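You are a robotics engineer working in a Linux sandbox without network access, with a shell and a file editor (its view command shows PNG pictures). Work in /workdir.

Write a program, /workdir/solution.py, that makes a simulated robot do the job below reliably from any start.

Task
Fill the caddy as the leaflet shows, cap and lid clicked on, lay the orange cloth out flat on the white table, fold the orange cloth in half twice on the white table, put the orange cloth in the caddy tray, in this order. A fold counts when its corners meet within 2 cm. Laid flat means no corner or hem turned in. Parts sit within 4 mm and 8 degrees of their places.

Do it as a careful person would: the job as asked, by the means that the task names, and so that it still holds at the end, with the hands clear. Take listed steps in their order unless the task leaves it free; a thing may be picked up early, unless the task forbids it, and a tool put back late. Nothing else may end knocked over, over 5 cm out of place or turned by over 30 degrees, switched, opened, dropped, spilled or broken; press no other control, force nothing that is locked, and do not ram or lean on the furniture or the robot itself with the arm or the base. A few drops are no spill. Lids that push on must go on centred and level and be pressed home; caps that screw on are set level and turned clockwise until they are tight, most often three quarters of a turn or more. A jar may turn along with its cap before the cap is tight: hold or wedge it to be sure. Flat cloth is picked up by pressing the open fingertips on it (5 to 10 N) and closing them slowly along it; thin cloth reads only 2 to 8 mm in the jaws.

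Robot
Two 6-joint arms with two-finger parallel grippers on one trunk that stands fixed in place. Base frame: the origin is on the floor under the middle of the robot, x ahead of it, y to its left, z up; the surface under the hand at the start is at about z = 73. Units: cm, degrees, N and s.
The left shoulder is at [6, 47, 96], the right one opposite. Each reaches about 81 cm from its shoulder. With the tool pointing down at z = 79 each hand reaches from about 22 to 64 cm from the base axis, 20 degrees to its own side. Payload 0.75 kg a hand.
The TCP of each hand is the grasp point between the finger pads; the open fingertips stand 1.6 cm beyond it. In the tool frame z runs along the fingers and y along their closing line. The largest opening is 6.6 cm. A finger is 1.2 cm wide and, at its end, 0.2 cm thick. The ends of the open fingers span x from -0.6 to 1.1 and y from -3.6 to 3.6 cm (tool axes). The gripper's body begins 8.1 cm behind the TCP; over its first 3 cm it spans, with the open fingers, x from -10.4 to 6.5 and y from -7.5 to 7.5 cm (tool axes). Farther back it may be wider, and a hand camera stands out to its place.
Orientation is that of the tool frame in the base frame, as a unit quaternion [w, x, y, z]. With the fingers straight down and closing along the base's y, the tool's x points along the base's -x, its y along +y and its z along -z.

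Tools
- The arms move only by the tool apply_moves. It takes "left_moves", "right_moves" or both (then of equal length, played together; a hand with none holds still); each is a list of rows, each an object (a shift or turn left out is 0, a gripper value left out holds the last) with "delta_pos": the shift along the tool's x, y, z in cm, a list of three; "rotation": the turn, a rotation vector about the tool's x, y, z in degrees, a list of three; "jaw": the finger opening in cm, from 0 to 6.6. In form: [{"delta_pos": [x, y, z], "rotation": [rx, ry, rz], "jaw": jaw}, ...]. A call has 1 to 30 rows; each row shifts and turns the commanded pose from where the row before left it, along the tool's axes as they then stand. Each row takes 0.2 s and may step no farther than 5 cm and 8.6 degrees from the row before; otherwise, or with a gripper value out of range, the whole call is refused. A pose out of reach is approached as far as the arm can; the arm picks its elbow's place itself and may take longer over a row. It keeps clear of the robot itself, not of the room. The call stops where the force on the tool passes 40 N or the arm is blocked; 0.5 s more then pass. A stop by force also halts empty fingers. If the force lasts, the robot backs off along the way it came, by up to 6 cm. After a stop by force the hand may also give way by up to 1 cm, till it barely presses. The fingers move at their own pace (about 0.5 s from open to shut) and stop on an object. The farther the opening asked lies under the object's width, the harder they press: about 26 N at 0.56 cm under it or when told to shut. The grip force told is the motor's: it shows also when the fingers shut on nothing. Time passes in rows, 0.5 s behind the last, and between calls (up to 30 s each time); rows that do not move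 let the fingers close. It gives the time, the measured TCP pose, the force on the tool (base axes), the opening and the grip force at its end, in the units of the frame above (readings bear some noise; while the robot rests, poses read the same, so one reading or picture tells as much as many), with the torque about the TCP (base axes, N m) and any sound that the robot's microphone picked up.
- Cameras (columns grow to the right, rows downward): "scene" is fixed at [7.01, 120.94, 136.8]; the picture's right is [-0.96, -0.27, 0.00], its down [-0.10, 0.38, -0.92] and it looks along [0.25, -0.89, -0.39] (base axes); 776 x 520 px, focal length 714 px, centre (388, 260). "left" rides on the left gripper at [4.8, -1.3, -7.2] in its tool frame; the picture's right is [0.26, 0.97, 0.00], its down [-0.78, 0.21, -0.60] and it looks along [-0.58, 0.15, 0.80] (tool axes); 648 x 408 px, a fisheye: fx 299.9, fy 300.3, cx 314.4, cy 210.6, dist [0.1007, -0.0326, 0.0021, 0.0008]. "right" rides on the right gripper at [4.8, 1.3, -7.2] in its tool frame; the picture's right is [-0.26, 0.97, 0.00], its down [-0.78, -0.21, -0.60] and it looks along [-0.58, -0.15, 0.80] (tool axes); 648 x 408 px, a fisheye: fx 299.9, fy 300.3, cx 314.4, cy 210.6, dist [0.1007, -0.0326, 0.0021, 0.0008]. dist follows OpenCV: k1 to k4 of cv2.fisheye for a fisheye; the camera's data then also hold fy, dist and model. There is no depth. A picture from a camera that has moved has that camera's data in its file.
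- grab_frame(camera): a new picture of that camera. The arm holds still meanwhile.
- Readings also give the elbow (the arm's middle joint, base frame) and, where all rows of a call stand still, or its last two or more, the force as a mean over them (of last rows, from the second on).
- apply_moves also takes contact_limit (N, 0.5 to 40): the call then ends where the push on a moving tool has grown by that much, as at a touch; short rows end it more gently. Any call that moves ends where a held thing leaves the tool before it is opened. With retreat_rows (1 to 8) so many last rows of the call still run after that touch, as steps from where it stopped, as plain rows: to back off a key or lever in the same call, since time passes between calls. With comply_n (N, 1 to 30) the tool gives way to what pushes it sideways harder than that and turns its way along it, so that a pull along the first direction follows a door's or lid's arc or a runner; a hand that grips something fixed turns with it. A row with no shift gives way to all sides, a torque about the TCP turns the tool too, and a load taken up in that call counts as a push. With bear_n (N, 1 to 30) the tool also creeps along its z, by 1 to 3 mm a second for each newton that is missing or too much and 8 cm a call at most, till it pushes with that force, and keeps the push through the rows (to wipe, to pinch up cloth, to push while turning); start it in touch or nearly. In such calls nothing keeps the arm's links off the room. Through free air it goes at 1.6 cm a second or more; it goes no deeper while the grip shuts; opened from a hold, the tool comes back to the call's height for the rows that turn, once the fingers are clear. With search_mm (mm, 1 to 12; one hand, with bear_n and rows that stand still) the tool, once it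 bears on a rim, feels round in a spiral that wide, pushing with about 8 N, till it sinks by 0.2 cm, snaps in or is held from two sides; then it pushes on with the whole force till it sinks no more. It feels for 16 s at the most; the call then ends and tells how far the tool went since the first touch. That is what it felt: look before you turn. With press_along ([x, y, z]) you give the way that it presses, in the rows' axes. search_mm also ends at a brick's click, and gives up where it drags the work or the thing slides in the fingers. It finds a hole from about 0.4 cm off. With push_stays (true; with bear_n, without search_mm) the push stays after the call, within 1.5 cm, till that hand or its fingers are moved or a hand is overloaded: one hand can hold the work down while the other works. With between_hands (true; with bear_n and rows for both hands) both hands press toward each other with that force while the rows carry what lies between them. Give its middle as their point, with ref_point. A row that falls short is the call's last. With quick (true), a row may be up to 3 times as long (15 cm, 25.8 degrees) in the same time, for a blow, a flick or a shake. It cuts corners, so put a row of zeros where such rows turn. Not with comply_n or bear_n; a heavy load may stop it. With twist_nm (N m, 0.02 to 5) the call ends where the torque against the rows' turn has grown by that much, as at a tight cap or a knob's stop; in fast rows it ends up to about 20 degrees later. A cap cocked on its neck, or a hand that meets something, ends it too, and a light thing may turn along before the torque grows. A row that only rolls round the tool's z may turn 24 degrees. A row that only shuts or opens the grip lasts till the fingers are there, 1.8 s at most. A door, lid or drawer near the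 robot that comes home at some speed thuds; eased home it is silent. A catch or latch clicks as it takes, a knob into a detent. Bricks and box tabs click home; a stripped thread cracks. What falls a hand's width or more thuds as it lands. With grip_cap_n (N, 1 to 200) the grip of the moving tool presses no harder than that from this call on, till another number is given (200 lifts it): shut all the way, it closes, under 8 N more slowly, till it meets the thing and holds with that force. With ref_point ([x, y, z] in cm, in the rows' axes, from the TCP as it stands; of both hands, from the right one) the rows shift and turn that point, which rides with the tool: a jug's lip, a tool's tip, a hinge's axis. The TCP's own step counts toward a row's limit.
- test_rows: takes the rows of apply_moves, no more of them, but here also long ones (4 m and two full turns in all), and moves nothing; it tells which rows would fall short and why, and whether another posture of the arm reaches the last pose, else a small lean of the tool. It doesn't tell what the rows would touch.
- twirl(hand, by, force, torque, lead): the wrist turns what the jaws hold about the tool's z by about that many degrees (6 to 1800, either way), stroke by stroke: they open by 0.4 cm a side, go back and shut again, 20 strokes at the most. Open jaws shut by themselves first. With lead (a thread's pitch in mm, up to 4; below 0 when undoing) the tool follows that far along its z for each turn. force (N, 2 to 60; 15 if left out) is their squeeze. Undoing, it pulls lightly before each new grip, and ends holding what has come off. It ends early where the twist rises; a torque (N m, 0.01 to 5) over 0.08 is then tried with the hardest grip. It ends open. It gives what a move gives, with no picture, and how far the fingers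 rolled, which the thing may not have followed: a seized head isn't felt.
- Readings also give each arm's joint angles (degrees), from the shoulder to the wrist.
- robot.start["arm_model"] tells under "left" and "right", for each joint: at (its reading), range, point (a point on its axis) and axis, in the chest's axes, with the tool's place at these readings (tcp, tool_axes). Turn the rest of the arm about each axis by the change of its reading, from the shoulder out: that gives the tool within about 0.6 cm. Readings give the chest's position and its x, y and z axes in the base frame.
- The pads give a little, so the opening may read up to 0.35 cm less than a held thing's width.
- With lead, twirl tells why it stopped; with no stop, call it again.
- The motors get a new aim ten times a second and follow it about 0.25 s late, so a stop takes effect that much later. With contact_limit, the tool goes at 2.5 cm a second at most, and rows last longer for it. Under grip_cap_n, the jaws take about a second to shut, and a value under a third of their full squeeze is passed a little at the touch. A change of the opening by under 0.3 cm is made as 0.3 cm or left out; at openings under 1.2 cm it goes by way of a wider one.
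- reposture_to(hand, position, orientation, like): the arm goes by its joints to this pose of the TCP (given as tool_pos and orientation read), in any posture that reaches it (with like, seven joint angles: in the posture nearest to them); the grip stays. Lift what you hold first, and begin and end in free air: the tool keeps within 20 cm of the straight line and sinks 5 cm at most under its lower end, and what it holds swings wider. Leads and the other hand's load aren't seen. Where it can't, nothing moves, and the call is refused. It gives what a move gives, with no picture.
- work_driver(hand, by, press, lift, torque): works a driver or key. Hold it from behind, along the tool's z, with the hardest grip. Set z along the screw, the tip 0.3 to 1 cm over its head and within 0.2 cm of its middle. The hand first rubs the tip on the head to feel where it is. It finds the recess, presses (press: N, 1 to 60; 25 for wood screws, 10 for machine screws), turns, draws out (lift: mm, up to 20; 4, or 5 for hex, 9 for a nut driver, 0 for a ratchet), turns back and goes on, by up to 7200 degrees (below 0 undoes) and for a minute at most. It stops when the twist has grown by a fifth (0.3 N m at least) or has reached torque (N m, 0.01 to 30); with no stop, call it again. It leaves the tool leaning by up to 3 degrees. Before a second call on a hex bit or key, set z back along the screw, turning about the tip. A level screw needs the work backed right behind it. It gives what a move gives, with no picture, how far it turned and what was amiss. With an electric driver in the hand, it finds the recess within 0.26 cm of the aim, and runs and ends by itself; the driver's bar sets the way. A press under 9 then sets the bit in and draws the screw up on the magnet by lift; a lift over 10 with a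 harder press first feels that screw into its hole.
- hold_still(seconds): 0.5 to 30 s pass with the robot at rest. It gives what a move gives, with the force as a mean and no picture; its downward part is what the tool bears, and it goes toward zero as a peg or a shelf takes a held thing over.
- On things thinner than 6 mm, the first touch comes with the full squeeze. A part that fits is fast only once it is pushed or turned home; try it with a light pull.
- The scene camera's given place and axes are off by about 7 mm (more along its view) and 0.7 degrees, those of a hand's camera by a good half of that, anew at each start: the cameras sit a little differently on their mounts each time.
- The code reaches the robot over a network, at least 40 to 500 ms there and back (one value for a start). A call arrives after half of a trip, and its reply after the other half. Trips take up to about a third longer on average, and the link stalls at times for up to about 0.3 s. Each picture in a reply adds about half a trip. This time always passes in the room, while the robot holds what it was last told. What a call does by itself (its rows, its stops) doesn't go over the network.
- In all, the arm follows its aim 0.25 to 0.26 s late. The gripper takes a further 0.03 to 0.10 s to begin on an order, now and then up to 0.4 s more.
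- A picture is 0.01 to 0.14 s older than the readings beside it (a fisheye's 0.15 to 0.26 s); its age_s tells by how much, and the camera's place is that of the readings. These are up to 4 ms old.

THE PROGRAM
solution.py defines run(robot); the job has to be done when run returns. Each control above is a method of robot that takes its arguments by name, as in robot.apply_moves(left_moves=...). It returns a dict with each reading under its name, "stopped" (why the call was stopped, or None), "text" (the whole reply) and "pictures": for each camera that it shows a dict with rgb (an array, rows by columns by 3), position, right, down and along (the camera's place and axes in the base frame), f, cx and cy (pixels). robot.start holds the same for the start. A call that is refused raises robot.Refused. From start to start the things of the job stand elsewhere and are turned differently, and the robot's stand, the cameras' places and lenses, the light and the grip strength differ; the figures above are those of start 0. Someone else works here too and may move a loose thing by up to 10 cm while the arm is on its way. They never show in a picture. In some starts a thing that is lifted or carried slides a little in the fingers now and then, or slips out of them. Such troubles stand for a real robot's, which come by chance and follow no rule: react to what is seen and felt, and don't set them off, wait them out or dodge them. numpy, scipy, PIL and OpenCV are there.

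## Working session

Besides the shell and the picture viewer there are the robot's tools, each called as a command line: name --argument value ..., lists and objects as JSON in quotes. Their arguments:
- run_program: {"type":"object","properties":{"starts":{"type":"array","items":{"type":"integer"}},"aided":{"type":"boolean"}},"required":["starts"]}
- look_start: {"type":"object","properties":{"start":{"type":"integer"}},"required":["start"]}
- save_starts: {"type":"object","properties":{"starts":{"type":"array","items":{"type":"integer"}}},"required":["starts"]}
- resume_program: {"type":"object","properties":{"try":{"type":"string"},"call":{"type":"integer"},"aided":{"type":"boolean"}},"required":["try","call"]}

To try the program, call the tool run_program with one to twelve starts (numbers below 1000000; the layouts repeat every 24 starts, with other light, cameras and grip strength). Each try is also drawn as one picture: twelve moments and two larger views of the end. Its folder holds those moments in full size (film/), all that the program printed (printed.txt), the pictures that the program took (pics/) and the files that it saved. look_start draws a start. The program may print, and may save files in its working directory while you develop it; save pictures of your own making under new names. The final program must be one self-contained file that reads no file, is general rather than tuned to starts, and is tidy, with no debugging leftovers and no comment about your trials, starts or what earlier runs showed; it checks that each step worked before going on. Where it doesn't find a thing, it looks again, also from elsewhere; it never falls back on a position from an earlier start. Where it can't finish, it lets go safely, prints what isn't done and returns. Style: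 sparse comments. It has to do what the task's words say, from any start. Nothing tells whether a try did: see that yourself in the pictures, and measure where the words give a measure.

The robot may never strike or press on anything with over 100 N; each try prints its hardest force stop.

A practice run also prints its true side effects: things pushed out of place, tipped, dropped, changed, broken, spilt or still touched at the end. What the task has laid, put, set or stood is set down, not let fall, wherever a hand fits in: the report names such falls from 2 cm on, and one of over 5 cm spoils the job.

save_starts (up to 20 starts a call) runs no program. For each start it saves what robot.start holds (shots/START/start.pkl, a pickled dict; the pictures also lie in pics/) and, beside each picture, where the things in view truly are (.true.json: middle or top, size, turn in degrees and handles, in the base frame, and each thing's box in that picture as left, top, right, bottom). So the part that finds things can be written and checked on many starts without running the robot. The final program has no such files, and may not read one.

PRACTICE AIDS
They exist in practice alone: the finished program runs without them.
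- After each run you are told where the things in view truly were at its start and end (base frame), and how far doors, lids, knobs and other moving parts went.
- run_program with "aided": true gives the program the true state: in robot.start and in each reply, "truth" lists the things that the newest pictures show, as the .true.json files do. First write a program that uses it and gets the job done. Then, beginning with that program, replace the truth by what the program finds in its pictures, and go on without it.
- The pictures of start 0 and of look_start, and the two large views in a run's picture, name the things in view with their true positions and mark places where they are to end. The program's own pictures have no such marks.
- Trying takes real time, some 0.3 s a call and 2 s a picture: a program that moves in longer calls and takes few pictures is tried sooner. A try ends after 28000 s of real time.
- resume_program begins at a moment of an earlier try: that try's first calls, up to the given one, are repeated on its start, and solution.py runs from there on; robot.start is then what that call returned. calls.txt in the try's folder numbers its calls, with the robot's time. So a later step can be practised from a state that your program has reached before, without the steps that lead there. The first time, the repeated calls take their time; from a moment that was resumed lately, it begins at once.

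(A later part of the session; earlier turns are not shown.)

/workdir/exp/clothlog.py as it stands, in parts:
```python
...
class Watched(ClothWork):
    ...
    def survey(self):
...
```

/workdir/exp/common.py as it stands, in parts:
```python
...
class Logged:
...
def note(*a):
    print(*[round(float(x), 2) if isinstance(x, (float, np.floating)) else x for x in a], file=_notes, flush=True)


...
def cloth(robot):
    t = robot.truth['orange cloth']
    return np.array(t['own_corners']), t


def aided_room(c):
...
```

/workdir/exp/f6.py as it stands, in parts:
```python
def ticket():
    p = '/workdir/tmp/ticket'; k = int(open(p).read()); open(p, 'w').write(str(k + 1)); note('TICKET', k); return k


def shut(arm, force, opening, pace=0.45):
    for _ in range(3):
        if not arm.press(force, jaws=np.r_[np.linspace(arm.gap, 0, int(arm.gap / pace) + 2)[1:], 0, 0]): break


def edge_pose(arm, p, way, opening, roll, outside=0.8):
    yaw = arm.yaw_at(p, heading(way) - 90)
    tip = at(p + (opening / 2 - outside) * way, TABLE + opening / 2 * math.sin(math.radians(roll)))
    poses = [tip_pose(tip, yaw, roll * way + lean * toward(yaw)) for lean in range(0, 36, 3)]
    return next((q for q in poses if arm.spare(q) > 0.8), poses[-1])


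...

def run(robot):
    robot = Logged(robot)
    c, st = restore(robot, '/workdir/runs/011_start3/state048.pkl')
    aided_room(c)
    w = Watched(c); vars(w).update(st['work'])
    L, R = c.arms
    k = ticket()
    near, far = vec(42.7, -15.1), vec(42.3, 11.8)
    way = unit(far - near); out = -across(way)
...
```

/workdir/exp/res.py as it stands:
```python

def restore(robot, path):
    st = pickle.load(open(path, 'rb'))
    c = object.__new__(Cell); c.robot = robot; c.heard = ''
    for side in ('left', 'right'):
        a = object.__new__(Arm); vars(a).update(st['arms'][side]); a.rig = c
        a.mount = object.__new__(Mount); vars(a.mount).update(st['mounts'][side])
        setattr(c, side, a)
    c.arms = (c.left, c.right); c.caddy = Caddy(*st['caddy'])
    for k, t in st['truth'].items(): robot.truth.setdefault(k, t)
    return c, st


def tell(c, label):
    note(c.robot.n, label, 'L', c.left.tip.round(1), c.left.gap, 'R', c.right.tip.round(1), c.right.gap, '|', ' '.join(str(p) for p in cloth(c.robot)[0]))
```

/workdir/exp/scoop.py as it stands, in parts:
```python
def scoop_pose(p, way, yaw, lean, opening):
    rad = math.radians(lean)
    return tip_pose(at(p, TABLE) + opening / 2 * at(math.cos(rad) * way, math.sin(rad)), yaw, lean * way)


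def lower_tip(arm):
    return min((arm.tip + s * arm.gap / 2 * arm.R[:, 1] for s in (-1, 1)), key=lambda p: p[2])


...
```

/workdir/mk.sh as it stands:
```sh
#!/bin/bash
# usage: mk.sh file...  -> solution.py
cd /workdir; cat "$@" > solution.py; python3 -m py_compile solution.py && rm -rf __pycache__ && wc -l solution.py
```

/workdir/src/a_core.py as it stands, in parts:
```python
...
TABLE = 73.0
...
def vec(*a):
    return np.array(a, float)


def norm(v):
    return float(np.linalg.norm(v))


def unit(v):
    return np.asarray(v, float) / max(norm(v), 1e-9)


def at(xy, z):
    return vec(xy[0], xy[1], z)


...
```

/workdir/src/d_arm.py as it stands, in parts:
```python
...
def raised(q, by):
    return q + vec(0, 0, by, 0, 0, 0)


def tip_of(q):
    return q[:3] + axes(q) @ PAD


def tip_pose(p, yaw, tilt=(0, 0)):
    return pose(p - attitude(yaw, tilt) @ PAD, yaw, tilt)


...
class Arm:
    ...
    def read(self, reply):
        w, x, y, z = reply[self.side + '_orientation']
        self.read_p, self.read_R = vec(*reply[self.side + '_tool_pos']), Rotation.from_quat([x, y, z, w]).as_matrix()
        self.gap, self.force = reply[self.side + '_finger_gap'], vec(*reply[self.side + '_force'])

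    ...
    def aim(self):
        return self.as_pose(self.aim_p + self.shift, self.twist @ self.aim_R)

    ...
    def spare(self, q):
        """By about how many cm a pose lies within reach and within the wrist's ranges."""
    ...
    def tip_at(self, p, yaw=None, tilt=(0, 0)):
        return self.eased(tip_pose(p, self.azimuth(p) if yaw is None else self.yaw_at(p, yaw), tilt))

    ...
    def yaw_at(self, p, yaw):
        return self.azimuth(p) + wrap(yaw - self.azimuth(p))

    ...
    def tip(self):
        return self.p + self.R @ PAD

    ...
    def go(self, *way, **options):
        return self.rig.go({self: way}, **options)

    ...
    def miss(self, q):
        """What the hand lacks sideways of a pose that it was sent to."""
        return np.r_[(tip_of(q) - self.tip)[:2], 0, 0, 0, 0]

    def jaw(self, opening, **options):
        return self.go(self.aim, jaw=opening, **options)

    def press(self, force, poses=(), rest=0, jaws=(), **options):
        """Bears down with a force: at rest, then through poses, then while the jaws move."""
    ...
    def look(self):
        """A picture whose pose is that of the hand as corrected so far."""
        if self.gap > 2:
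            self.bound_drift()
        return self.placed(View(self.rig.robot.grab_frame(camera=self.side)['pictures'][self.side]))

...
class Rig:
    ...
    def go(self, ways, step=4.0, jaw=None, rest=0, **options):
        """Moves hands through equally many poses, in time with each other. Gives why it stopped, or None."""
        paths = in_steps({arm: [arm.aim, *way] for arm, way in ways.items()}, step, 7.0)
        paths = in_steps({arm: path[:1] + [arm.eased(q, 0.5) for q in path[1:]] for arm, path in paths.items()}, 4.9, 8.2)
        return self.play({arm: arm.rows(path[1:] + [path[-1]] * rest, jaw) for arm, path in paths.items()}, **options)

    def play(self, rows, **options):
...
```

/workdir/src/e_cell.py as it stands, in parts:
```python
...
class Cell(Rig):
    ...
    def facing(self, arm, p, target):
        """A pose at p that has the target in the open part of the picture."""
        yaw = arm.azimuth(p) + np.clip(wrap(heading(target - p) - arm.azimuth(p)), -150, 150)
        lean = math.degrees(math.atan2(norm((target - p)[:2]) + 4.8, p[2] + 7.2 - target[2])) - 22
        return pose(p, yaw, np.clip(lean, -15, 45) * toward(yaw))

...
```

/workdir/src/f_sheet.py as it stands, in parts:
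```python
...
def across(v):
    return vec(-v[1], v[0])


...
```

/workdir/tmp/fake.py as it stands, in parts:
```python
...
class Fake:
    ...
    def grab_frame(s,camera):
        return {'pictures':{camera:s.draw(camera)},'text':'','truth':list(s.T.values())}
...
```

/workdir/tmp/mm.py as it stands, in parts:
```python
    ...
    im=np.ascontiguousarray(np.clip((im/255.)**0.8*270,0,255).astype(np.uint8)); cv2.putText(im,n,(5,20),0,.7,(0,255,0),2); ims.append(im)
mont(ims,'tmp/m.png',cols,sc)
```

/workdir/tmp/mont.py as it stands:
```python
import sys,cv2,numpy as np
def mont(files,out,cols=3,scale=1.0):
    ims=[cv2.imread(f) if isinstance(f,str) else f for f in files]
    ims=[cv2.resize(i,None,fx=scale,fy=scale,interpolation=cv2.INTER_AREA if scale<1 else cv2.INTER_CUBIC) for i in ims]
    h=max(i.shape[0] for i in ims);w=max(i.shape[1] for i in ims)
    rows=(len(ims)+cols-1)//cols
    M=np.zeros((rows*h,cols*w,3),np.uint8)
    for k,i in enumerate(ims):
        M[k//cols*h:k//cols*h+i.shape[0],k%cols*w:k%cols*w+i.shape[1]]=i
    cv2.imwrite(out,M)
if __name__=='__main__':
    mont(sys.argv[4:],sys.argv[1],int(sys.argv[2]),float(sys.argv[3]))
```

```bash
cd /workdir; for r in 018 019 020; do sed 's/ L \[[^]]*\] [0-9.]*//' runs/${r}_start3/notes.txt | cut -c1-170; done; ls runs/018_start3/pics/*.png | xargs -n1 basename | tr '\n' ' '
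```

```text
TICKET 0
4 down R [43.1 -1.9 73.2] 5.02 | [35.4 12.5 73.7] [ 36.4 -14.3  73.1] [ 36.9 -13.6  73.3] [35.9 10.2 73.3]
5 shut R [43.2 -1.4 73.2] 0.19 | [37.  12.3 73.7] [ 37.  -12.7  73.1] [ 37.5 -12.   73.2] [37.2  9.6 73.5]
9 z 3 R [42.3 -2.5 73.9] 0.19 | [37.9 12.4 73.6] [ 36.9 -14.2  73.1] [ 37.3 -13.4  73.2] [37.8  9.6 73.5]
13 z 6 R [42.2 -2.7 76.4] 0.19 | [38.2 12.  73.5] [ 37.1 -13.7  73.1] [ 37.5 -12.9  73.2] [38.   9.2 73.4]
17 z 10 R [42.3 -2.6 80.5] 0.19 | [38.6  9.6 73.7] [ 37.7 -10.4  73.1] [ 38.1 -10.   73.2] [38.3  6.5 73.5]
21 z 16 R [42.6 -2.3 86.7] 0.19 | [40.2  4.  73.1] [42.4 -2.6 73.7] [38.  -5.  76.5] [39.5  1.5 73.8]
25 s 6 z 16 R [42.7  3.5 87.9] 0.19 | [40.4  5.3 73.1] [43.8  2.  74.8] [39.2  1.2 77. ] [40.4  4.6 74.3]
26 s 5 z 12 R [42.5  3.3 85.2] 0.19 | [41.1  5.8 73.1] [44.   1.  73.1] [39.   0.2 74.3] [40.5  4.1 73.2]
27 s 2 z 10 R [42.4  0.  82.8] 0.19 | [41.1  5.8 73.1] [43.9  1.2 73. ] [38.  -1.6 73.1] [40.5  4.2 73.1]
31 s -2 z 7 R [42.2 -4.3 78.6] 0.19 | [41.   5.8 73.1] [43.9  1.2 73. ] [37.9 -1.8 73.1] [40.6  4.2 73.2]
32 s -5 z 4 R [42.1 -7.2 75.2] 0.19 | [40.8  5.8 73.5] [43.9  1.3 73. ] [37.9 -1.8 73.1] [40.3  4.  73.4]
33 s -7 z 0 R [42.1 -8.6 73.3] 0.19 | [40.6  5.8 73.9] [43.8  1.4 73. ] [37.7 -1.8 73. ] [38.6  2.3 73.2]
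38 released R [42.2 -9.4 77.8] 1.5 | [40.6  6.1 74. ] [43.8  1.8 73. ] [37.8 -1.4 73. ] [38.5  2.7 73.3]
44 SURVEY 1 area 0.25 open 0.26 [40.6  6.1 74.  43.8  1.8 73.  37.8 -1.4 73.  38.5  2.7 73.3] flat False stray 1.99
TICKET 1
4 down R [47.  -1.7 73.4] 6.0 | [35.3 12.4 73.6] [ 36.6 -14.4  73.1] [ 37.1 -13.6  73.3] [35.8 10.2 73.3]
5 shut R [47.2 -1.3 73.4] 0.26 | [37.5 12.1 73.5] [ 40.3 -13.7  73.1] [ 40.6 -12.8  73.3] [37.8  9.8 73.3]
9 z 3 R [45.8 -2.5 73.6] 0.26 | [37.8 12.  73.4] [ 39.1 -14.9  73.1] [ 39.4 -14.   73.2] [37.8  9.7 73.3]
13 z 6 R [45.8 -2.5 76.3] 0.26 | [37.7 11.2 73.6] [ 39.1 -14.2  73.1] [ 39.5 -13.4  73.2] [37.8  8.9 73.3]
17 z 10 R [46.1 -2.1 80.8] 0.26 | [38.2  8.3 73.6] [ 39.5 -11.1  73.1] [ 39.8 -10.3  73.2] [38.3  6.  73.3]
21 z 16 R [46.1 -2.1 86.3] 0.26 | [38.6  2.5 73.1] [42.7 -7.  74.4] [43.6 -7.2 74.8] [39.1  0.2 73.2]
25 s 6 z 16 R [46.5  3.6 88. ] 0.26 | [41.3  6.2 73.1] [43.1 -0.1 75.2] [43.8 -0.2 75.7] [41.6  4.6 73.3]
26 s 5 z 12 R [46.2  3.1 84.6] 0.26 | [41.3  6.2 73.1] [43.6 -1.  73.1] [45.3 -2.1 73.1] [41.7  4.3 73.3]
27 s 2 z 10 R [46.1  0.1 82.7] 0.26 | [41.4  6.2 73.1] [43.5 -1.  73.1] [45.4 -3.9 73.1] [41.6  4.3 73.1]
31 s -2 z 7 R [46.4 -3.8 80.2] 0.26 | [41.   6.  73.1] [43.5 -1.1 73.2] [46.8 -4.6 73.1] [41.2  4.  73.1]
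32 s -5 z 4 R [45.9 -7.2 75.1] 0.26 | [40.4  5.2 73.1] [43.7 -1.1 73. ] [46.7 -5.  73.1] [40.5  3.3 73.1]
33 s -7 z 0 R [46.2 -8.6 73.4] 0.27 | [39.7  3.9 73.1] [43.1 -1.8 73.3] [46.1 -5.9 73.1] [39.3  2.2 73.1]
38 released R [45.9 -9.3 77.6] 1.46 | [39.5  4.3 73.1] [42.9 -1.6 73.1] [46.  -5.9 73.1] [39.2  2.8 73.1]
44 SURVEY 1 area 0.21 open 0.24 [39.5  4.3 73.1 42.9 -1.6 73.1 46.  -5.9 73.1 39.2  2.8 73.1] flat False stray 2.02
TICKET 2
4 down R [ 42.4 -12.9  73. ] 6.6 | [35.3 12.4 73.6] [ 36.2 -14.8  73.1] [ 36.7 -14.1  73.4] [35.7 10.1 73.3]
6 shut R [ 42.9 -11.8  73.1] 0.26 | [35.5 10.2 73.7] [ 39.2 -16.4  73.1] [ 39.  -15.5  74. ] [35.9  8.  73.3]
10 s 1 z 6 R [ 42.2 -11.2  77.2] 0.24 | [35.5 10.2 73.6] [ 37.9 -15.2  76.4] [ 37.5 -14.2  77.7] [35.9  8.  73.3]
14 s 4 z 15 R [42.5 -8.5 86. ] 0.24 | [35.5  7.7 73.7] [ 38.6 -12.8  85.5] [ 37.5 -10.9  86.6] [35.9  5.5 73.3]
15 s 3 z 25 R [42.5 -8.6 96.1] 0.24 | [36.  -6.3 73.1] [ 38.4 -13.   95.9] [ 37.4 -11.   96.6] [37.2 -8.3 73.6]
19 s -3 z 25 R [ 42.8 -14.6  96.7] 0.24 | [ 36.7 -14.9  73.1] [ 39.2 -19.3  96.5] [ 37.8 -17.2  97.1] [ 38.  -16.6  74. ]
20 s -3 z 22 R [ 42.8 -14.7  94.6] 0.24 | [ 36.6 -14.8  73.1] [ 38.8 -19.   94.1] [ 37.6 -17.   94.8] [ 37.6 -15.9  73.1]
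21 s 0 z 20 R [ 42.7 -12.2  92.5] 0.24 | [ 36.6 -14.7  73.1] [ 38.9 -16.6  92.1] [ 37.6 -14.6  92.8] [ 37.5 -15.4  73.2]
25 s 4 z 17 R [42.5 -8.2 89.5] 0.24 | [ 36.6 -14.6  73.1] [ 38.9 -12.9  89.1] [ 37.5 -10.7  89.8] [ 37.5 -15.2  73.2]
26 s 9 z 13 R [42.4 -3.4 85.9] 0.24 | [ 36.6 -14.7  73.1] [38.8 -8.1 85.5] [37.4 -5.8 86.1] [ 37.9 -14.9  73.2]
30 s 11 z 10 R [42.4 -1.4 82.4] 0.24 | [ 36.6 -14.7  73.1] [38.4 -5.7 81.8] [37.4 -3.7 82.3] [ 37.9 -14.9  73.2]
31 s 9 z 7 R [41.8 -3.2 78. ] 0.24 | [ 36.6 -14.7  73.1] [37.5 -6.4 76.4] [36.6 -4.6 78. ] [ 37.9 -14.9  73.2]
35 s 6 z 4 R [41.8 -6.2 75.2] 0.24 | [ 36.6 -14.7  73.1] [37.1 -8.8 73.4] [36.8 -8.1 75.2] [ 37.9 -14.9  73.2]
39 s 4 z 1 R [42.  -7.6 73.3] 0.24 | [ 36.6 -14.7  73.1] [ 36.3 -10.3  73.3] [36.9 -9.9 73.8] [ 37.9 -14.9  73.2]
43 released R [42.1 -8.3 79. ] 5.51 | [ 36.9 -15.1  73.1] [35.9 -8.4 73.1] [36.5 -8.7 73.4] [ 38.4 -15.3  73.2]
48 SURVEY 1 area 0.27 open 0.27 [ 36.9 -15.1  73.1  35.9  -8.4  73.1  36.5  -8.7  73.4  38.4 -15.3  73.2] flat False stray 1.0
150_left.png 151_right.png 152_scene.png 154_left.png 155_right.png 156_scene.png 158_left.png 159_right.png 160_scene.png 162_left.png 163_right.png 164_scene.png 166_left.png 167_right.png 168_scene.png 172_left.png 173_right.png 174_scene.png 178_left.png 179_right.png 180_scene.png 183_left.png 184_right.png 185_scene.png 187_right.png 188_left.png 
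```

```bash
cd /workdir; cat > tmp/mc.py <<'EOF'
import sys,cv2,glob,numpy as np
sys.path.insert(0,'/workdir/tmp')
from mont import mont
# usage: mc.py cols scale crop cam run[:i,j,k] ...   (i = index among that camera's pictures)
cols,sc,crop,cam=int(sys.argv[1]),float(sys.argv[2]),sys.argv[3],sys.argv[4]
ims=[]
for a in sys.argv[5:]:
    run,_,idx=a.partition(':'); fs=sorted(glob.glob(f'runs/{run}/pics/*_{cam}.png'),key=lambda f:int(f.split('/')[-1].split('_')[0]))
    for f in ([fs[int(i)] for i in idx.split(',')] if idx else fs):
        im=cv2.imread(f)
        if crop!='-':
            x0,y0,x1,y1=map(int,crop.split(',')); im=im[y0:y1,x0:x1]
        im=np.ascontiguousarray(np.clip((im/255.)**0.85*275,0,255).astype(np.uint8)); cv2.putText(im,run[:3]+'/'+f.split('/')[-1][:3],(5,16),0,.5,(0,255,0),1); ims.append(im)
mont(ims,'tmp/m.png',cols,sc)
EOF
python3 tmp/mc.py 7 1.0 200,20,420,260 left 018_start3:1,2,3,4,5,6,7 019_start3:1,2,3,4,5,6,7 020_start3:1,2,3,4,5,6,7
```

```text
(no output)
```

View /workdir/tmp/m.png

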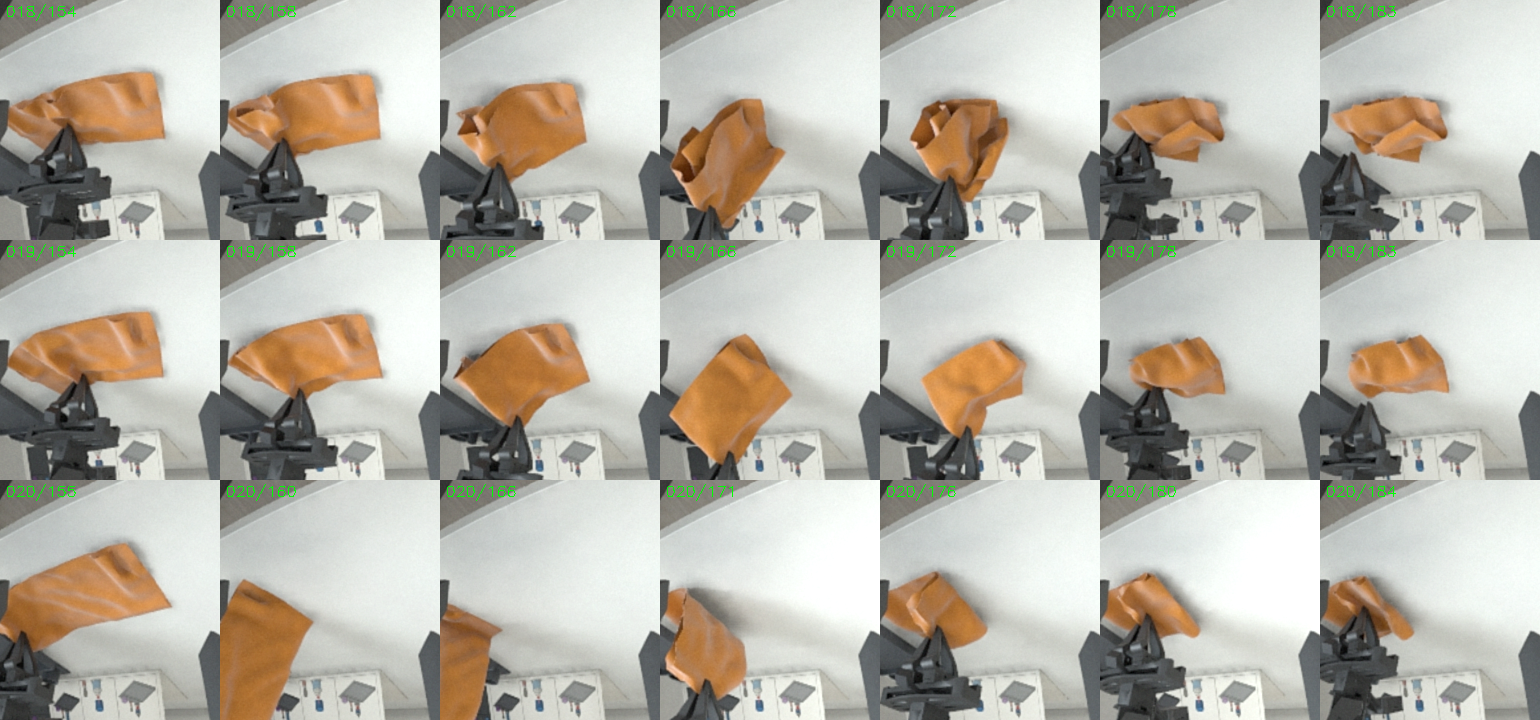

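```bash
cd /workdir
python3 - <<'EOF'
s=open('/workdir/exp/f6.py').read()
s=s[:s.index('def run(robot):')]
s+='''
def open_outward(c, arm, out, opening):
    n = 6; q = arm.aim
    rows = arm.rows([q + np.r_[out * opening / 2 * (k + 1) / n, 0, 0, 0, 0] for k in range(n)])
    c.play({arm: [dict(r, jaw=float(max(0.7, opening * (k + 1) / n))) for k, r in enumerate(rows)]})


def lay_down(c, arm, way, free, offset, pair, bottom, pics, tilt=lambda u: vec(0, 0), zend=0.6):
    robot = c.robot; yaw = arm.aim[3]; p0 = arm.tip[:2]; F = free - 13.5
    b0 = p0 - (27 - free) * way
    def to(p, z, u, pic, label):
        arm.go(arm.tip_at(at(p, TABLE + z), yaw, tilt(u)), step=2.5); tell(c, '%s z %.1f' % (label, z))
        if pic: pics()
    to(p0 + 1.5 * way, 6, 0.3, 1, 'lift'); to(p0 + 4 * way, 15, 0.7, 0, 'lift'); to(p0 + 2 * way, free + 3, 1, 1, 'lift')
    for b, z, u, pic in ((-0.5, free + 3, 1, 0), (0, free - 1, 1, 0), (3.5, free - 3.5, 1, 1), (8, free - 6.5, 1, 0), (12.5, F + 3, 1, 1)):
        to(b0 + b * way, z, u, pic, 'b %.1f' % b)
    for k, (share, z, u, pic) in enumerate(((1, F, 0.9, 0), (0.65, 0.78 * F, 0.6, 1), (0.3, 0.48 * F, 0.3, 0), (0.08, 2.5, 0.1, 1), (0, zend, 0, 1))):
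        end = cloth(robot)[0][bottom, :2].mean(0) + offset
        if k == 4: end = end + 0.7 * lag
        to(end + share * F * way, z, u, pic, 'share %.2f' % share)
        lag = end + share * F * way - arm.tip[:2]


def spread_of(robot):
    C = cloth(robot)[0]; return max(norm(a - b) for a in C for b in C)


def run(robot):
    robot = Logged(robot)
    c, st = restore(robot, '/workdir/runs/011_start3/state048.pkl')
    aided_room(c)
    w = Watched(c); vars(w).update(st['work'])
    L, R = c.arms
    k = ticket()
    near, far = vec(42.7, -15.1), vec(42.3, 11.8)
    way = unit(far - near); out = -across(way)
    def pics(): L.look(); R.look(); robot.grab_frame(camera='scene')
    if k < 2:
        L.go(c.facing(L, vec(24, 6, 96), vec(42, -12, 76)) + vec(0, 0, 0, 0, 0, 0))
        if k == 0: opening, inward = 4.2, way; q = edge_pose(R, near, way, opening, 2, 0.4)
        else:
            opening, inward = 6.5, -out
            q = edge_pose(R, near + 6.8 * out + 1.2 * way, inward, opening, 2, 0.5)
            q = tip_pose(tip_of(q), q[3], q[4:] + 25 * way)
        R.go(raised(q, 14), raised(q, 4), jaw=opening, step=4.8)
        R.go(raised(q, 0.7) + 0.6 * R.miss(q)); R.press(14, rest=4); tell(c, 'down'); R.look()
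        offset = R.tip[:2] + opening / 2 * inward - cloth(robot)[0][[1, 2], :2].mean(0)
        free = 27 - (R.tip[:2] + opening / 2 * inward - near) @ way
        shut(R, 14, opening); tell(c, 'shut'); pics()
        lay_down(c, R, way, free, offset, [1, 2], [0, 3], pics, (lambda u: vec(0, 0)) if k == 0 else (lambda u: (25 - 55 * u) * way))
        open_outward(c, R, -inward, min(5.5, opening)); tell(c, 'opened'); R.go(raised(R.aim, 7)); tell(c, 'released'); pics()
    else:
        opening = 3.5
        q = edge_pose(R, far + 6.8 * out - 8 * way, -out, opening, 2, 0.5)
        q = tip_pose(tip_of(q), R.yaw_at(q, 90), -2 * out + 35 * way); note('spare', R.spare(q))
        R.go(raised(q, 14), raised(q, 4), jaw=opening, step=4.8)
        R.go(raised(q, 0.7) + 0.6 * R.miss(q)); R.press(12, rest=4); tell(c, 'down'); R.look()
        shut(R, 12, opening); tell(c, 'shut')
        held = R.now
        s = scoop_pose(far + 2 * out + 2.5 * way, -way, 0, 35, 4)
        L.go(raised(s, 12) + np.r_[4 * way, 0, 0, 0, 0], raised(s, 1), jaw=4, step=4.8); L.press(4, rest=4); tell(c, 'L down'); pics()
        R.go(raised(held, 6.5), step=2, rest=1); tell(c, 'R up'); pics()
        L.go(L.aim + np.r_[-5.5 * way, 0.2, 0, 0, 0], step=0.8, rest=1); tell(c, 'L in %s' % lower_tip(L)); pics()
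        R.go(raised(held, 0.4), step=2); open_outward(c, R, out, 3); R.go(raised(R.aim, 8) - np.r_[5 * way, 0, 0, 0, 0]); tell(c, 'R off')
        R.go(c.facing(R, vec(24, -10, 96), vec(42, 8, 76))); pics()
        L.go(L.aim + np.r_[-2 * out, 0, 0, 0, 0], step=0.8, rest=1); tell(c, 'L across %s' % lower_tip(L)); pics()
        n = 7; rows = L.rows([L.aim + np.r_[1.6 * way * (i + 1) / n, -0.6 * (i + 1) / n, 0, 0, 0] for i in range(n)])
        c.play({L: [dict(r, jaw=float(4 * (1 - (i + 1) / n))) for i, r in enumerate(rows)]}); L.jaw(0, rest=1); tell(c, 'L shut'); pics()
        offset = L.tip[:2] - cloth(robot)[0][[0, 3], :2].mean(0)
        lay_down(c, L, -way, 27 + offset @ way, offset, [0, 3], [1, 2], pics, lambda u: -(35 - 30 * u) * way, 1.2)
        n = 4; rows = L.rows([L.aim + np.r_[-0.6 * way * (i + 1) / n, 0.45 * (i + 1) / n, 0, 0, 0] for i in range(n)])
        c.play({L: [dict(r, jaw=float(0.4 * (i + 2))) for i, r in enumerate(rows)]}); tell(c, 'opened')
        L.go(L.aim + np.r_[3 * way, 1.2, 0, 0, 0], L.aim + np.r_[4 * way, 7, 0, 0, 0], step=1.5); tell(c, 'released'); pics()
    note('SPREAD', spread_of(robot))
    w.middle = cloth(robot)[0][:, :2].mean(0)
    w.survey()
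'''
open('/workdir/exp/f7.py','w').write(s)
EOF
echo 0 > tmp/ticket; ./mk.sh src/*.py exp/common.py exp/clothlog.py exp/res.py exp/scoop.py exp/f7.py
```

```text
1541 solution.py
```

resume_program --try "011_start3" --call 114 --aided true

```text
start 3: the program ran to its end; ended at 280 s after 54 calls; force stops 0; side effects: care spray on the floor; care cap on the floor; picture: runs/021_start3/film.png
truly, at the start (base frame, cm): screen spray middle [38.6, -0.6, 77.8], turned -166.0 degrees; dust brush middle [35.6, -30.5, 79.1], turned -90.0 degrees; putty tin middle [36.0, -37.6, 74.8], turned -133.0 degrees; spray cap middle [44.0, -13.2, 74.5], turned -169.0 degrees; putty lid middle [34.1, -23.5, 73.6], turned 7.0 degrees; orange cloth middle [55.2, -5.3, 75.1], its own corners [[46.6, -1.1, 73.1], [49.5, -5.8, 73.1], [62.3, -12.0, 73.1], [53.9, 0.9, 73.1]], 22% lying open; white table top [61.8, 23.0, 73.0], turned -90.0 degrees; caddy tray top [50.3, -30.0, 73.6], turned -90.0 degrees; brush stand middle [35.6, -30.5, 74.2], turned -90.0 degrees; cleaning caddy middle [53.2, -30.0, 74.8], turned -90.0 degrees
truly, at the end (base frame, cm): screen spray middle [24.8, -8.8, 1.6], turned 169.0 degrees; dust brush middle [35.6, -30.5, 79.1], turned -90.0 degrees; putty tin middle [36.0, -37.6, 74.8], turned -133.0 degrees; spray cap middle [31.6, -11.4, 1.5], turned 101.0 degrees; putty lid middle [34.1, -23.5, 73.6], turned 7.0 degrees; orange cloth middle [45.3, -14.5, 73.8], its own corners [[39.4, -16.7, 73.1], [38.2, -11.4, 73.1], [37.7, -11.7, 73.9], [40.3, -18.7, 73.2]], 24% lying open; white table top [61.8, 23.0, 73.0], turned -90.0 degrees; caddy tray top [50.3, -30.0, 73.6], turned -90.0 degrees; brush stand middle [35.6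, -30.5, 74.2], turned -90.0 degrees; cleaning caddy middle [53.2, -30.0, 74.8], turned -90.0 degrees
```

resume_program --try "011_start3" --call 114 --aided true

```text
start 3: the program ran to its end; ended at 280 s after 54 calls; force stops 0; side effects: care spray on the floor; care cap on the floor; picture: runs/022_start3/film.png
truly, at the start (base frame, cm): screen spray middle [38.6, -0.6, 77.8], turned -166.0 degrees; dust brush middle [35.6, -30.5, 79.1], turned -90.0 degrees; putty tin middle [36.0, -37.6, 74.8], turned -133.0 degrees; spray cap middle [44.0, -13.2, 74.5], turned -169.0 degrees; putty lid middle [34.1, -23.5, 73.6], turned 7.0 degrees; orange cloth middle [55.2, -5.3, 75.1], its own corners [[46.6, -1.1, 73.1], [49.5, -5.8, 73.1], [62.3, -12.0, 73.1], [53.9, 0.9, 73.1]], 22% lying open; white table top [61.8, 23.0, 73.0], turned -90.0 degrees; caddy tray top [50.3, -30.0, 73.6], turned -90.0 degrees; brush stand middle [35.6, -30.5, 74.2], turned -90.0 degrees; cleaning caddy middle [53.2, -30.0, 74.8], turned -90.0 degrees
truly, at the end (base frame, cm): screen spray middle [24.8, -8.8, 1.6], turned 169.0 degrees; dust brush middle [35.6, -30.5, 79.1], turned -90.0 degrees; putty tin middle [36.0, -37.6, 74.8], turned -133.0 degrees; spray cap middle [31.6, -11.4, 1.5], turned 101.0 degrees; putty lid middle [34.1, -23.5, 73.6], turned 7.0 degrees; orange cloth middle [53.2, -10.6, 74.3], its own corners [[49.1, -16.3, 73.1], [50.6, -8.0, 73.3], [54.7, -10.0, 75.1], [48.8, -17.2, 74.2]], 23% lying open; white table top [61.8, 23.0, 73.0], turned -90.0 degrees; caddy tray top [50.3, -30.0, 73.6], turned -90.0 degrees; cleaning caddy middle [53.2, -30.0, 74.8], turned -90.0 degrees; brush stand middle [35.6, -30.5, 74.2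], turned -90.0 degrees
```

resume_program --try "011_start3" --call 114 --aided true

```text
start 3: the program ran to its end; ended at 296 s after 75 calls; force stops 0; side effects: care spray on the floor; care cap on the floor; picture: runs/023_start3/film.png
truly, at the start (base frame, cm): screen spray middle [38.6, -0.6, 77.8], turned -166.0 degrees; dust brush middle [35.6, -30.5, 79.1], turned -90.0 degrees; putty tin middle [36.0, -37.6, 74.8], turned -133.0 degrees; spray cap middle [44.0, -13.2, 74.5], turned -169.0 degrees; putty lid middle [34.1, -23.5, 73.6], turned 7.0 degrees; orange cloth middle [55.2, -5.3, 75.1], its own corners [[46.6, -1.1, 73.1], [49.5, -5.8, 73.1], [62.3, -12.0, 73.1], [53.9, 0.9, 73.1]], 22% lying open; white table top [61.8, 23.0, 73.0], turned -90.0 degrees; caddy tray top [50.3, -30.0, 73.6], turned -90.0 degrees; brush stand middle [35.6, -30.5, 74.2], turned -90.0 degrees; cleaning caddy middle [53.2, -30.0, 74.8], turned -90.0 degrees
truly, at the end (base frame, cm): screen spray middle [24.8, -8.8, 1.6], turned 169.0 degrees; dust brush middle [35.6, -30.5, 79.1], turned -90.0 degrees; putty tin middle [36.0, -37.6, 74.8], turned -133.0 degrees; spray cap middle [31.6, -11.4, 1.5], turned 101.0 degrees; putty lid middle [34.1, -23.5, 73.6], turned 7.0 degrees; orange cloth middle [44.2, 7.7, 74.5], its own corners [[37.9, 12.7, 73.2], [40.2, 9.5, 73.1], [38.9, 15.8, 73.6], [40.1, 12.8, 74.0]], 20% lying open; white table top [61.8, 23.0, 73.0], turned -90.0 degrees; caddy tray top [50.3, -30.0, 73.6], turned -90.0 degrees; brush stand middle [35.6, -30.5, 74.2], turned -90.0 degrees
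```

```bash
cd /workdir; for r in 021 022; do sed 's/ L \[[^]]*\] [0-9.]*//' runs/${r}_start3/notes.txt | cut -c1-170; done; cut -c1-200 runs/023_start3/notes.txt
```

```text
TICKET 0
4 down R [ 42.4 -13.8  73. ] 4.27 | [35.3 12.4 73.6] [ 36.3 -14.8  73.1] [ 36.7 -14.1  73.6] [35.7 10.1 73.3]
6 shut R [ 42.9 -12.7  73.1] 0.26 | [35.5 11.3 73.6] [ 37.9 -15.6  73.4] [ 37.2 -13.5  73.9] [35.9  9.1 73.3]
10 lift z 6.0 R [ 42.1 -12.4  77.2] 0.26 | [35.9 11.2 73.7] [ 36.7 -11.9  79.1] [ 36.5 -10.1  77.3] [36.3  9.  73.3]
14 lift z 15.0 R [42.5 -9.6 86.1] 0.26 | [36.2  8.1 73.7] [38.  -6.3 87.3] [38.  -5.3 85.3] [36.5  5.9 73.3]
15 lift z 26.6 R [ 42.5 -10.8  97.7] 0.26 | [37.1 -7.8 73.1] [37.7 -7.7 98.1] [38.3 -6.  96.7] [37.9 -9.9 73.7]
19 b -0.5 z 26.6 R [ 42.8 -16.6  98.3] 0.26 | [ 37.6 -15.5  73.1] [ 37.8 -13.7  98.5] [ 38.5 -11.9  97.2] [ 38.4 -17.3  74.2]
20 b 0.0 z 22.6 R [ 43.  -16.5  95.4] 0.26 | [ 37.7 -15.4  73.1] [ 37.7 -14.1  95. ] [ 38.2 -12.1  94.4] [ 38.7 -17.   73.1]
21 b 3.5 z 20.1 R [ 42.6 -13.2  92.6] 0.26 | [ 37.8 -15.2  73.1] [ 37.5 -10.8  91.8] [37.8 -8.9 91.4] [ 38.7 -16.8  73.2]
25 b 8.0 z 17.1 R [42.5 -8.8 89.7] 0.26 | [ 37.8 -15.1  73.1] [37.4 -6.6 88.4] [37.5 -4.8 88.2] [ 38.7 -16.7  73.1]
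26 b 12.5 z 13.1 R [42.4 -4.4 85.6] 0.26 | [ 37.8 -15.1  73.1] [37.4 -2.4 84.1] [37.2 -1.2 83.7] [ 38.7 -16.6  73.2]
30 share 1.00 z 10.1 R [43.2 -3.6 82.6] 0.26 | [ 37.7 -15.1  73.1] [38.2 -1.3 81.3] [38.  -0.1 80.9] [ 38.6 -16.6  73.2]
31 share 0.65 z 7.9 R [43.2 -7.1 79.1] 0.26 | [ 37.7 -15.1  73.1] [37.7 -6.5 78. ] [38.  -3.4 78.8] [ 38.6 -16.6  73.2]
35 share 0.30 z 4.9 R [ 43.1 -10.6  76.3] 0.26 | [ 37.7 -15.1  73.1] [ 37.7 -10.2  74.9] [37.6 -8.3 76.9] [ 38.6 -16.6  73.2]
36 share 0.08 z 2.5 R [ 43.1 -12.7  74.2] 0.26 | [ 37.8 -15.1  73.1] [ 37.6 -11.9  73.4] [ 38.  -11.2  73.9] [ 38.7 -16.6  73.1]
40 share 0.00 z 0.6 R [ 43.9 -13.2  73.4] 0.26 | [ 38.8 -15.4  73.1] [ 38.4 -11.9  73.3] [ 39.1 -11.3  73.4] [ 39.8 -17.   73.2]
44 opened R [ 44.  -14.5  73.2] 4.1 | [ 39.5 -16.8  73.1] [ 38.4 -11.2  73.4] [ 38.5 -11.1  74. ] [ 40.4 -18.7  73.2]
45 released R [ 43.7 -15.5  78.8] 4.15 | [ 39.4 -16.7  73.1] [ 38.2 -11.4  73.1] [ 37.7 -11.7  73.9] [ 40.3 -18.7  73.2]
SPREAD 7.6
54 SURVEY 1 area 0.22 open 0.24 [ 39.4 -16.7  73.1  38.2 -11.4  73.1  37.7 -11.7  73.9  40.3 -18.7  73.2] flat False stray 1.31
TICKET 1
4 down R [ 46.4 -14.2  73.1] 6.39 | [35.3 12.4 73.6] [ 36.2 -14.9  73.1] [ 36.7 -14.2  73.3] [35.7 10.1 73.3]
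6 shut R [ 48.  -14.1  73.1] 0.2 | [35.4 12.3 73.6] [ 36.4 -14.9  73.1] [ 37.9 -15.1  73.4] [35.7 10.  73.3]
10 lift z 6.0 R [ 47.1 -13.5  76.8] 0.2 | [35.5 12.3 73.6] [ 36.1 -14.8  73.1] [ 37.7 -15.1  73.1] [35.9 10.  73.3]
14 lift z 15.0 R [ 47.7 -10.5  87.2] 0.2 | [36.   7.5 73.7] [ 49.5 -12.2  74.5] [ 48.5 -14.4  77.2] [36.9  5.4 73.3]
15 lift z 29.2 R [ 48.2 -12.4  99.9] 0.2 | [43.4 -6.6 73.1] [ 53.2 -12.7  87.8] [ 52.  -16.2  90.5] [44.3 -8.7 73.2]
19 b -0.5 z 29.2 R [ 48.  -15.2 100.3] 0.2 | [ 43.6 -10.5  73.1] [ 52.5 -17.5  88.3] [ 51.5 -20.   91.3] [ 44.7 -12.8  73.2]
20 b 0.0 z 25.2 R [ 47.8 -15.1  97.5] 0.2 | [ 44.1 -12.4  73.1] [ 50.6 -18.   85. ] [ 52.1 -18.9  88.6] [ 45.4 -14.3  73.9]
21 b 3.5 z 22.7 R [ 47.9 -11.8  94.9] 0.2 | [ 44.1 -12.4  73.1] [ 50.  -15.1  82.3] [ 52.  -15.3  85.7] [ 45.  -13.8  74.7]
25 b 8.0 z 19.7 R [47.8 -7.3 92.3] 0.2 | [ 44.1 -12.4  73.2] [ 48.1 -11.1  79.7] [ 50.9 -11.3  82.7] [ 44.8 -13.3  75.3]
26 b 12.5 z 15.7 R [47.7 -3.3 87.9] 0.2 | [ 44.1 -12.4  73.3] [45.9 -6.4 75.4] [49.7 -7.9 78.6] [ 44.7 -12.7  75.7]
30 share 1.00 z 12.7 R [50.4  0.1 85.1] 0.2 | [ 44.1 -12.4  73.3] [46.8 -5.2 75.3] [50.8 -6.2 77.6] [ 44.7 -12.6  75.8]
31 share 0.65 z 9.9 R [50.5 -4.5 81.8] 0.2 | [ 44.2 -12.4  73.3] [46.9 -4.1 73.7] [50.7 -5.9 75. ] [ 44.7 -12.7  75.8]
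35 share 0.30 z 6.1 R [50.4 -9.  76.8] 0.2 | [ 44.2 -12.4  73.2] [46.9 -4.2 73.6] [50.7 -5.9 74.7] [ 44.8 -12.9  75.5]
36 share 0.08 z 2.5 R [ 50.6 -12.   73.6] 0.2 | [ 44.2 -13.7  73.1] [47.6 -5.9 73.4] [51.5 -8.7 74.2] [ 44.6 -14.7  74.6]
40 share 0.00 z 0.6 R [ 50.8 -12.7  73.3] 0.2 | [ 44.6 -14.5  73.1] [47.9 -6.6 73.4] [51.8 -9.4 74.2] [ 45.  -15.4  74.6]
44 opened R [ 53.3 -13.2  73.3] 5.53 | [ 49.  -16.4  73.1] [50.6 -8.1 73.3] [ 54.8 -10.3  75. ] [ 48.7 -17.1  74.2]
45 released R [ 53.  -13.7  78.1] 5.54 | [ 49.1 -16.3  73.1] [50.6 -8.  73.3] [ 54.7 -10.   75.1] [ 48.8 -17.2  74.2]
SPREAD 9.42
54 SURVEY 1 area 0.23 open 0.23 [ 49.1 -16.3  73.1  50.6  -8.   73.3  54.7 -10.   75.1  48.8 -17.2  74.2] flat False stray 3.7
TICKET 2
spare 1.11
3 down L [ 36.9  18.7 112. ] 6.56 R [48.2  3.8 73.3] 3.43 | [35.4 12.4 73.6] [ 36.3 -14.6  73.1] [ 36.8 -13.8  73.4] [35.9 10.1 73.3]
5 shut L [ 36.9  18.7 112.1] 6.56 R [48.6  4.6 73.3] 0.24 | [39.1 14.4 73.3] [ 37.7 -13.   73.1] [ 38.3 -12.2  73.3] [39.3 12.2 73.2]
7 L down L [43.8 13.  73.8] 3.96 R [48.6  4.6 73.3] 0.24 | [39.1 14.4 73.3] [ 37.7 -13.   73.1] [ 38.3 -12.2  73.3] [39.3 12.2 73.2]
11 R up L [43.8 13.  73.8] 3.96 R [48.   3.7 76.4] 0.24 | [40.  14.4 73.1] [ 37.5 -13.   73.1] [ 38.1 -12.2  73.3] [39.9 12.2 73.2]
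15 L in [43.85  9.15 72.73] L [43.9  7.5 73.8] 3.96 R [48.   3.8 76.5] 0.24 | [40.7 13.9 73.7] [ 37.5 -13.   73.1] [ 38.1 -12.2  73.3] [40.2 11.6 73.4]
20 STOP right hand out of re
21 R off L [43.9  7.5 73.8] 3.96 R [48.7 -0.7 78.9] 2.48 | [39.4 14.  73.4] [ 37.  -13.5  73.1] [ 37.6 -12.7  73.2] [39.8 11.7 73.3]
26 L across [42.54  9.11 72.52] L [42.6  7.5 73.6] 3.93 R [ 24.7 -10.1  93.3] 2.48 | [37.9 13.5 73.5] [ 37.  -13.5  73.1] [ 37.7 -12.7  73.2] [38.5 11.4 73.3]
31 L shut L [41.5  8.7 72.5] 0.17 R [ 24.7 -10.2  93.3] 2.48 | [37.6 13.9 73.3] [ 37.  -13.5  73.1] [ 37.7 -12.7  73.3] [38.3 11.6 73.2]
35 lift z 6.0 L [40.6  8.  77.9] 0.15 R [ 24.7 -10.2  93.3] 2.48 | [36.5 14.3 73.4] [ 37.1 -13.   73.1] [ 37.7 -12.3  73.3] [37.3 11.4 78.1]
39 lift z 15.0 L [41.   5.1 87.1] 0.15 R [ 24.6 -10.2  93.3] 2.48 | [34.5 15.4 74.8] [ 36.5 -11.   73.1] [36.8 -9.8 73.5] [38.8  9.8 87.7]
40 lift z 25.9 L [41.4  6.9 98.8] 0.15 R [ 24.6 -10.2  93.3] 2.48 | [53.  10.  84.2] [37.1  3.6 73.1] [38.9 15.3 77.5] [37.9 11.  99.8]
44 b -0.5 z 25.9 L [41.4 13.  98.4] 0.15 R [ 24.6 -10.2  93.3] 2.48 | [39.5 21.  83. ] [40.2  9.5 73.1] [36.5 16.4 76.1] [38.7 17.4 99.4]
45 b 0.0 z 21.9 L [41.4 13.  95.3] 0.15 R [ 24.6 -10.2  93.3] 2.48 | [39.6 20.3 79.6] [40.2  9.5 73.1] [38.3 15.3 73.1] [38.4 17.2 96.3]
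46 b 3.5 z 19.4 L [41.   9.6 92.6] 0.15 R [ 24.6 -10.2  93.3] 2.48 | [37.9 15.2 76.8] [40.2  9.5 73.1] [38.5 15.1 73.1] [38.  13.9 93.7]
50 b 8.0 z 16.4 L [41.1  5.2 89.5] 0.15 R [ 24.6 -10.2  93.3] 2.48 | [37.9 12.5 74.2] [40.2  9.5 73.1] [38.9 15.7 73.2] [38.3  9.7 90.6]
51 b 12.5 z 12.4 L [41.1  0.7 85.5] 0.15 R [ 24.6 -10.3  93.4] 2.48 | [38.1 12.2 73.4] [40.2  9.5 73.1] [38.9 15.6 73.3] [38.5  5.3 86.5]
55 share 1.00 z 9.4 L [42.5 -0.6 82.4] 0.15 R [ 24.6 -10.3  93.4] 2.48 | [38.1 12.1 73.3] [40.2  9.5 73.1] [38.9 15.6 73.4] [39.8  4.  83.4]
56 share 0.65 z 7.3 L [42.7  2.9 79.2] 0.15 R [ 24.6 -10.3  93.4] 2.48 | [38.  12.2 73.2] [40.2  9.5 73.1] [38.9 15.7 73.4] [40.9  7.5 79.5]
60 share 0.30 z 4.5 L [42.4  6.2 76.5] 0.14 R [ 24.6 -10.3  93.4] 2.48 | [37.9 12.5 73.3] [40.2  9.5 73.1] [38.9 15.7 73.4] [40.7 10.2 76.1]
61 share 0.08 z 2.5 L [42.3  8.1 75. ] 0.14 R [ 24.6 -10.3  93.4] 2.48 | [37.8 12.7 73.3] [40.2  9.5 73.1] [38.9 15.8 73.3] [40.7 11.8 74.5]
65 share 0.00 z 1.2 L [43.3  8.4 74.9] 0.14 R [ 24.6 -10.3  93.4] 2.48 | [37.9 12.7 73.3] [40.2  9.5 73.1] [39.  15.8 73.3] [41.4 12.2 74.4]
69 opened L [43.1  8.4 74.7] 1.97 R [ 24.6 -10.3  93.4] 2.48 | [37.9 12.7 73.2] [40.2  9.5 73.1] [38.9 15.8 73.5] [41.  12.4 74.2]
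70 released L [43.  11.8 81.1] 1.97 R [ 24.6 -10.3  93.4] 2.48 | [37.9 12.7 73.2] [40.2  9.5 73.1] [38.9 15.8 73.6] [40.1 12.8 74. ]
SPREAD 6.45
75 SURVEY 1 area 0.19 open 0.20 [37.9 12.7 73.2 40.2  9.5 73.1 38.9 15.8 73.6 40.1 12.8 74. ] flat False stray 1.85
```

```bash
cd /workdir; python3 tmp/mc.py 4 1.0 130,20,520,300 left 021_start3:0,1,2,3,4,5,6,8 ; cp tmp/m.png tmp/m1.png; python3 tmp/mc.py 4 0.75 60,0,580,408 left 023_start3:0,1,2,3,4,5,6,7
```

```text
(no output)
```

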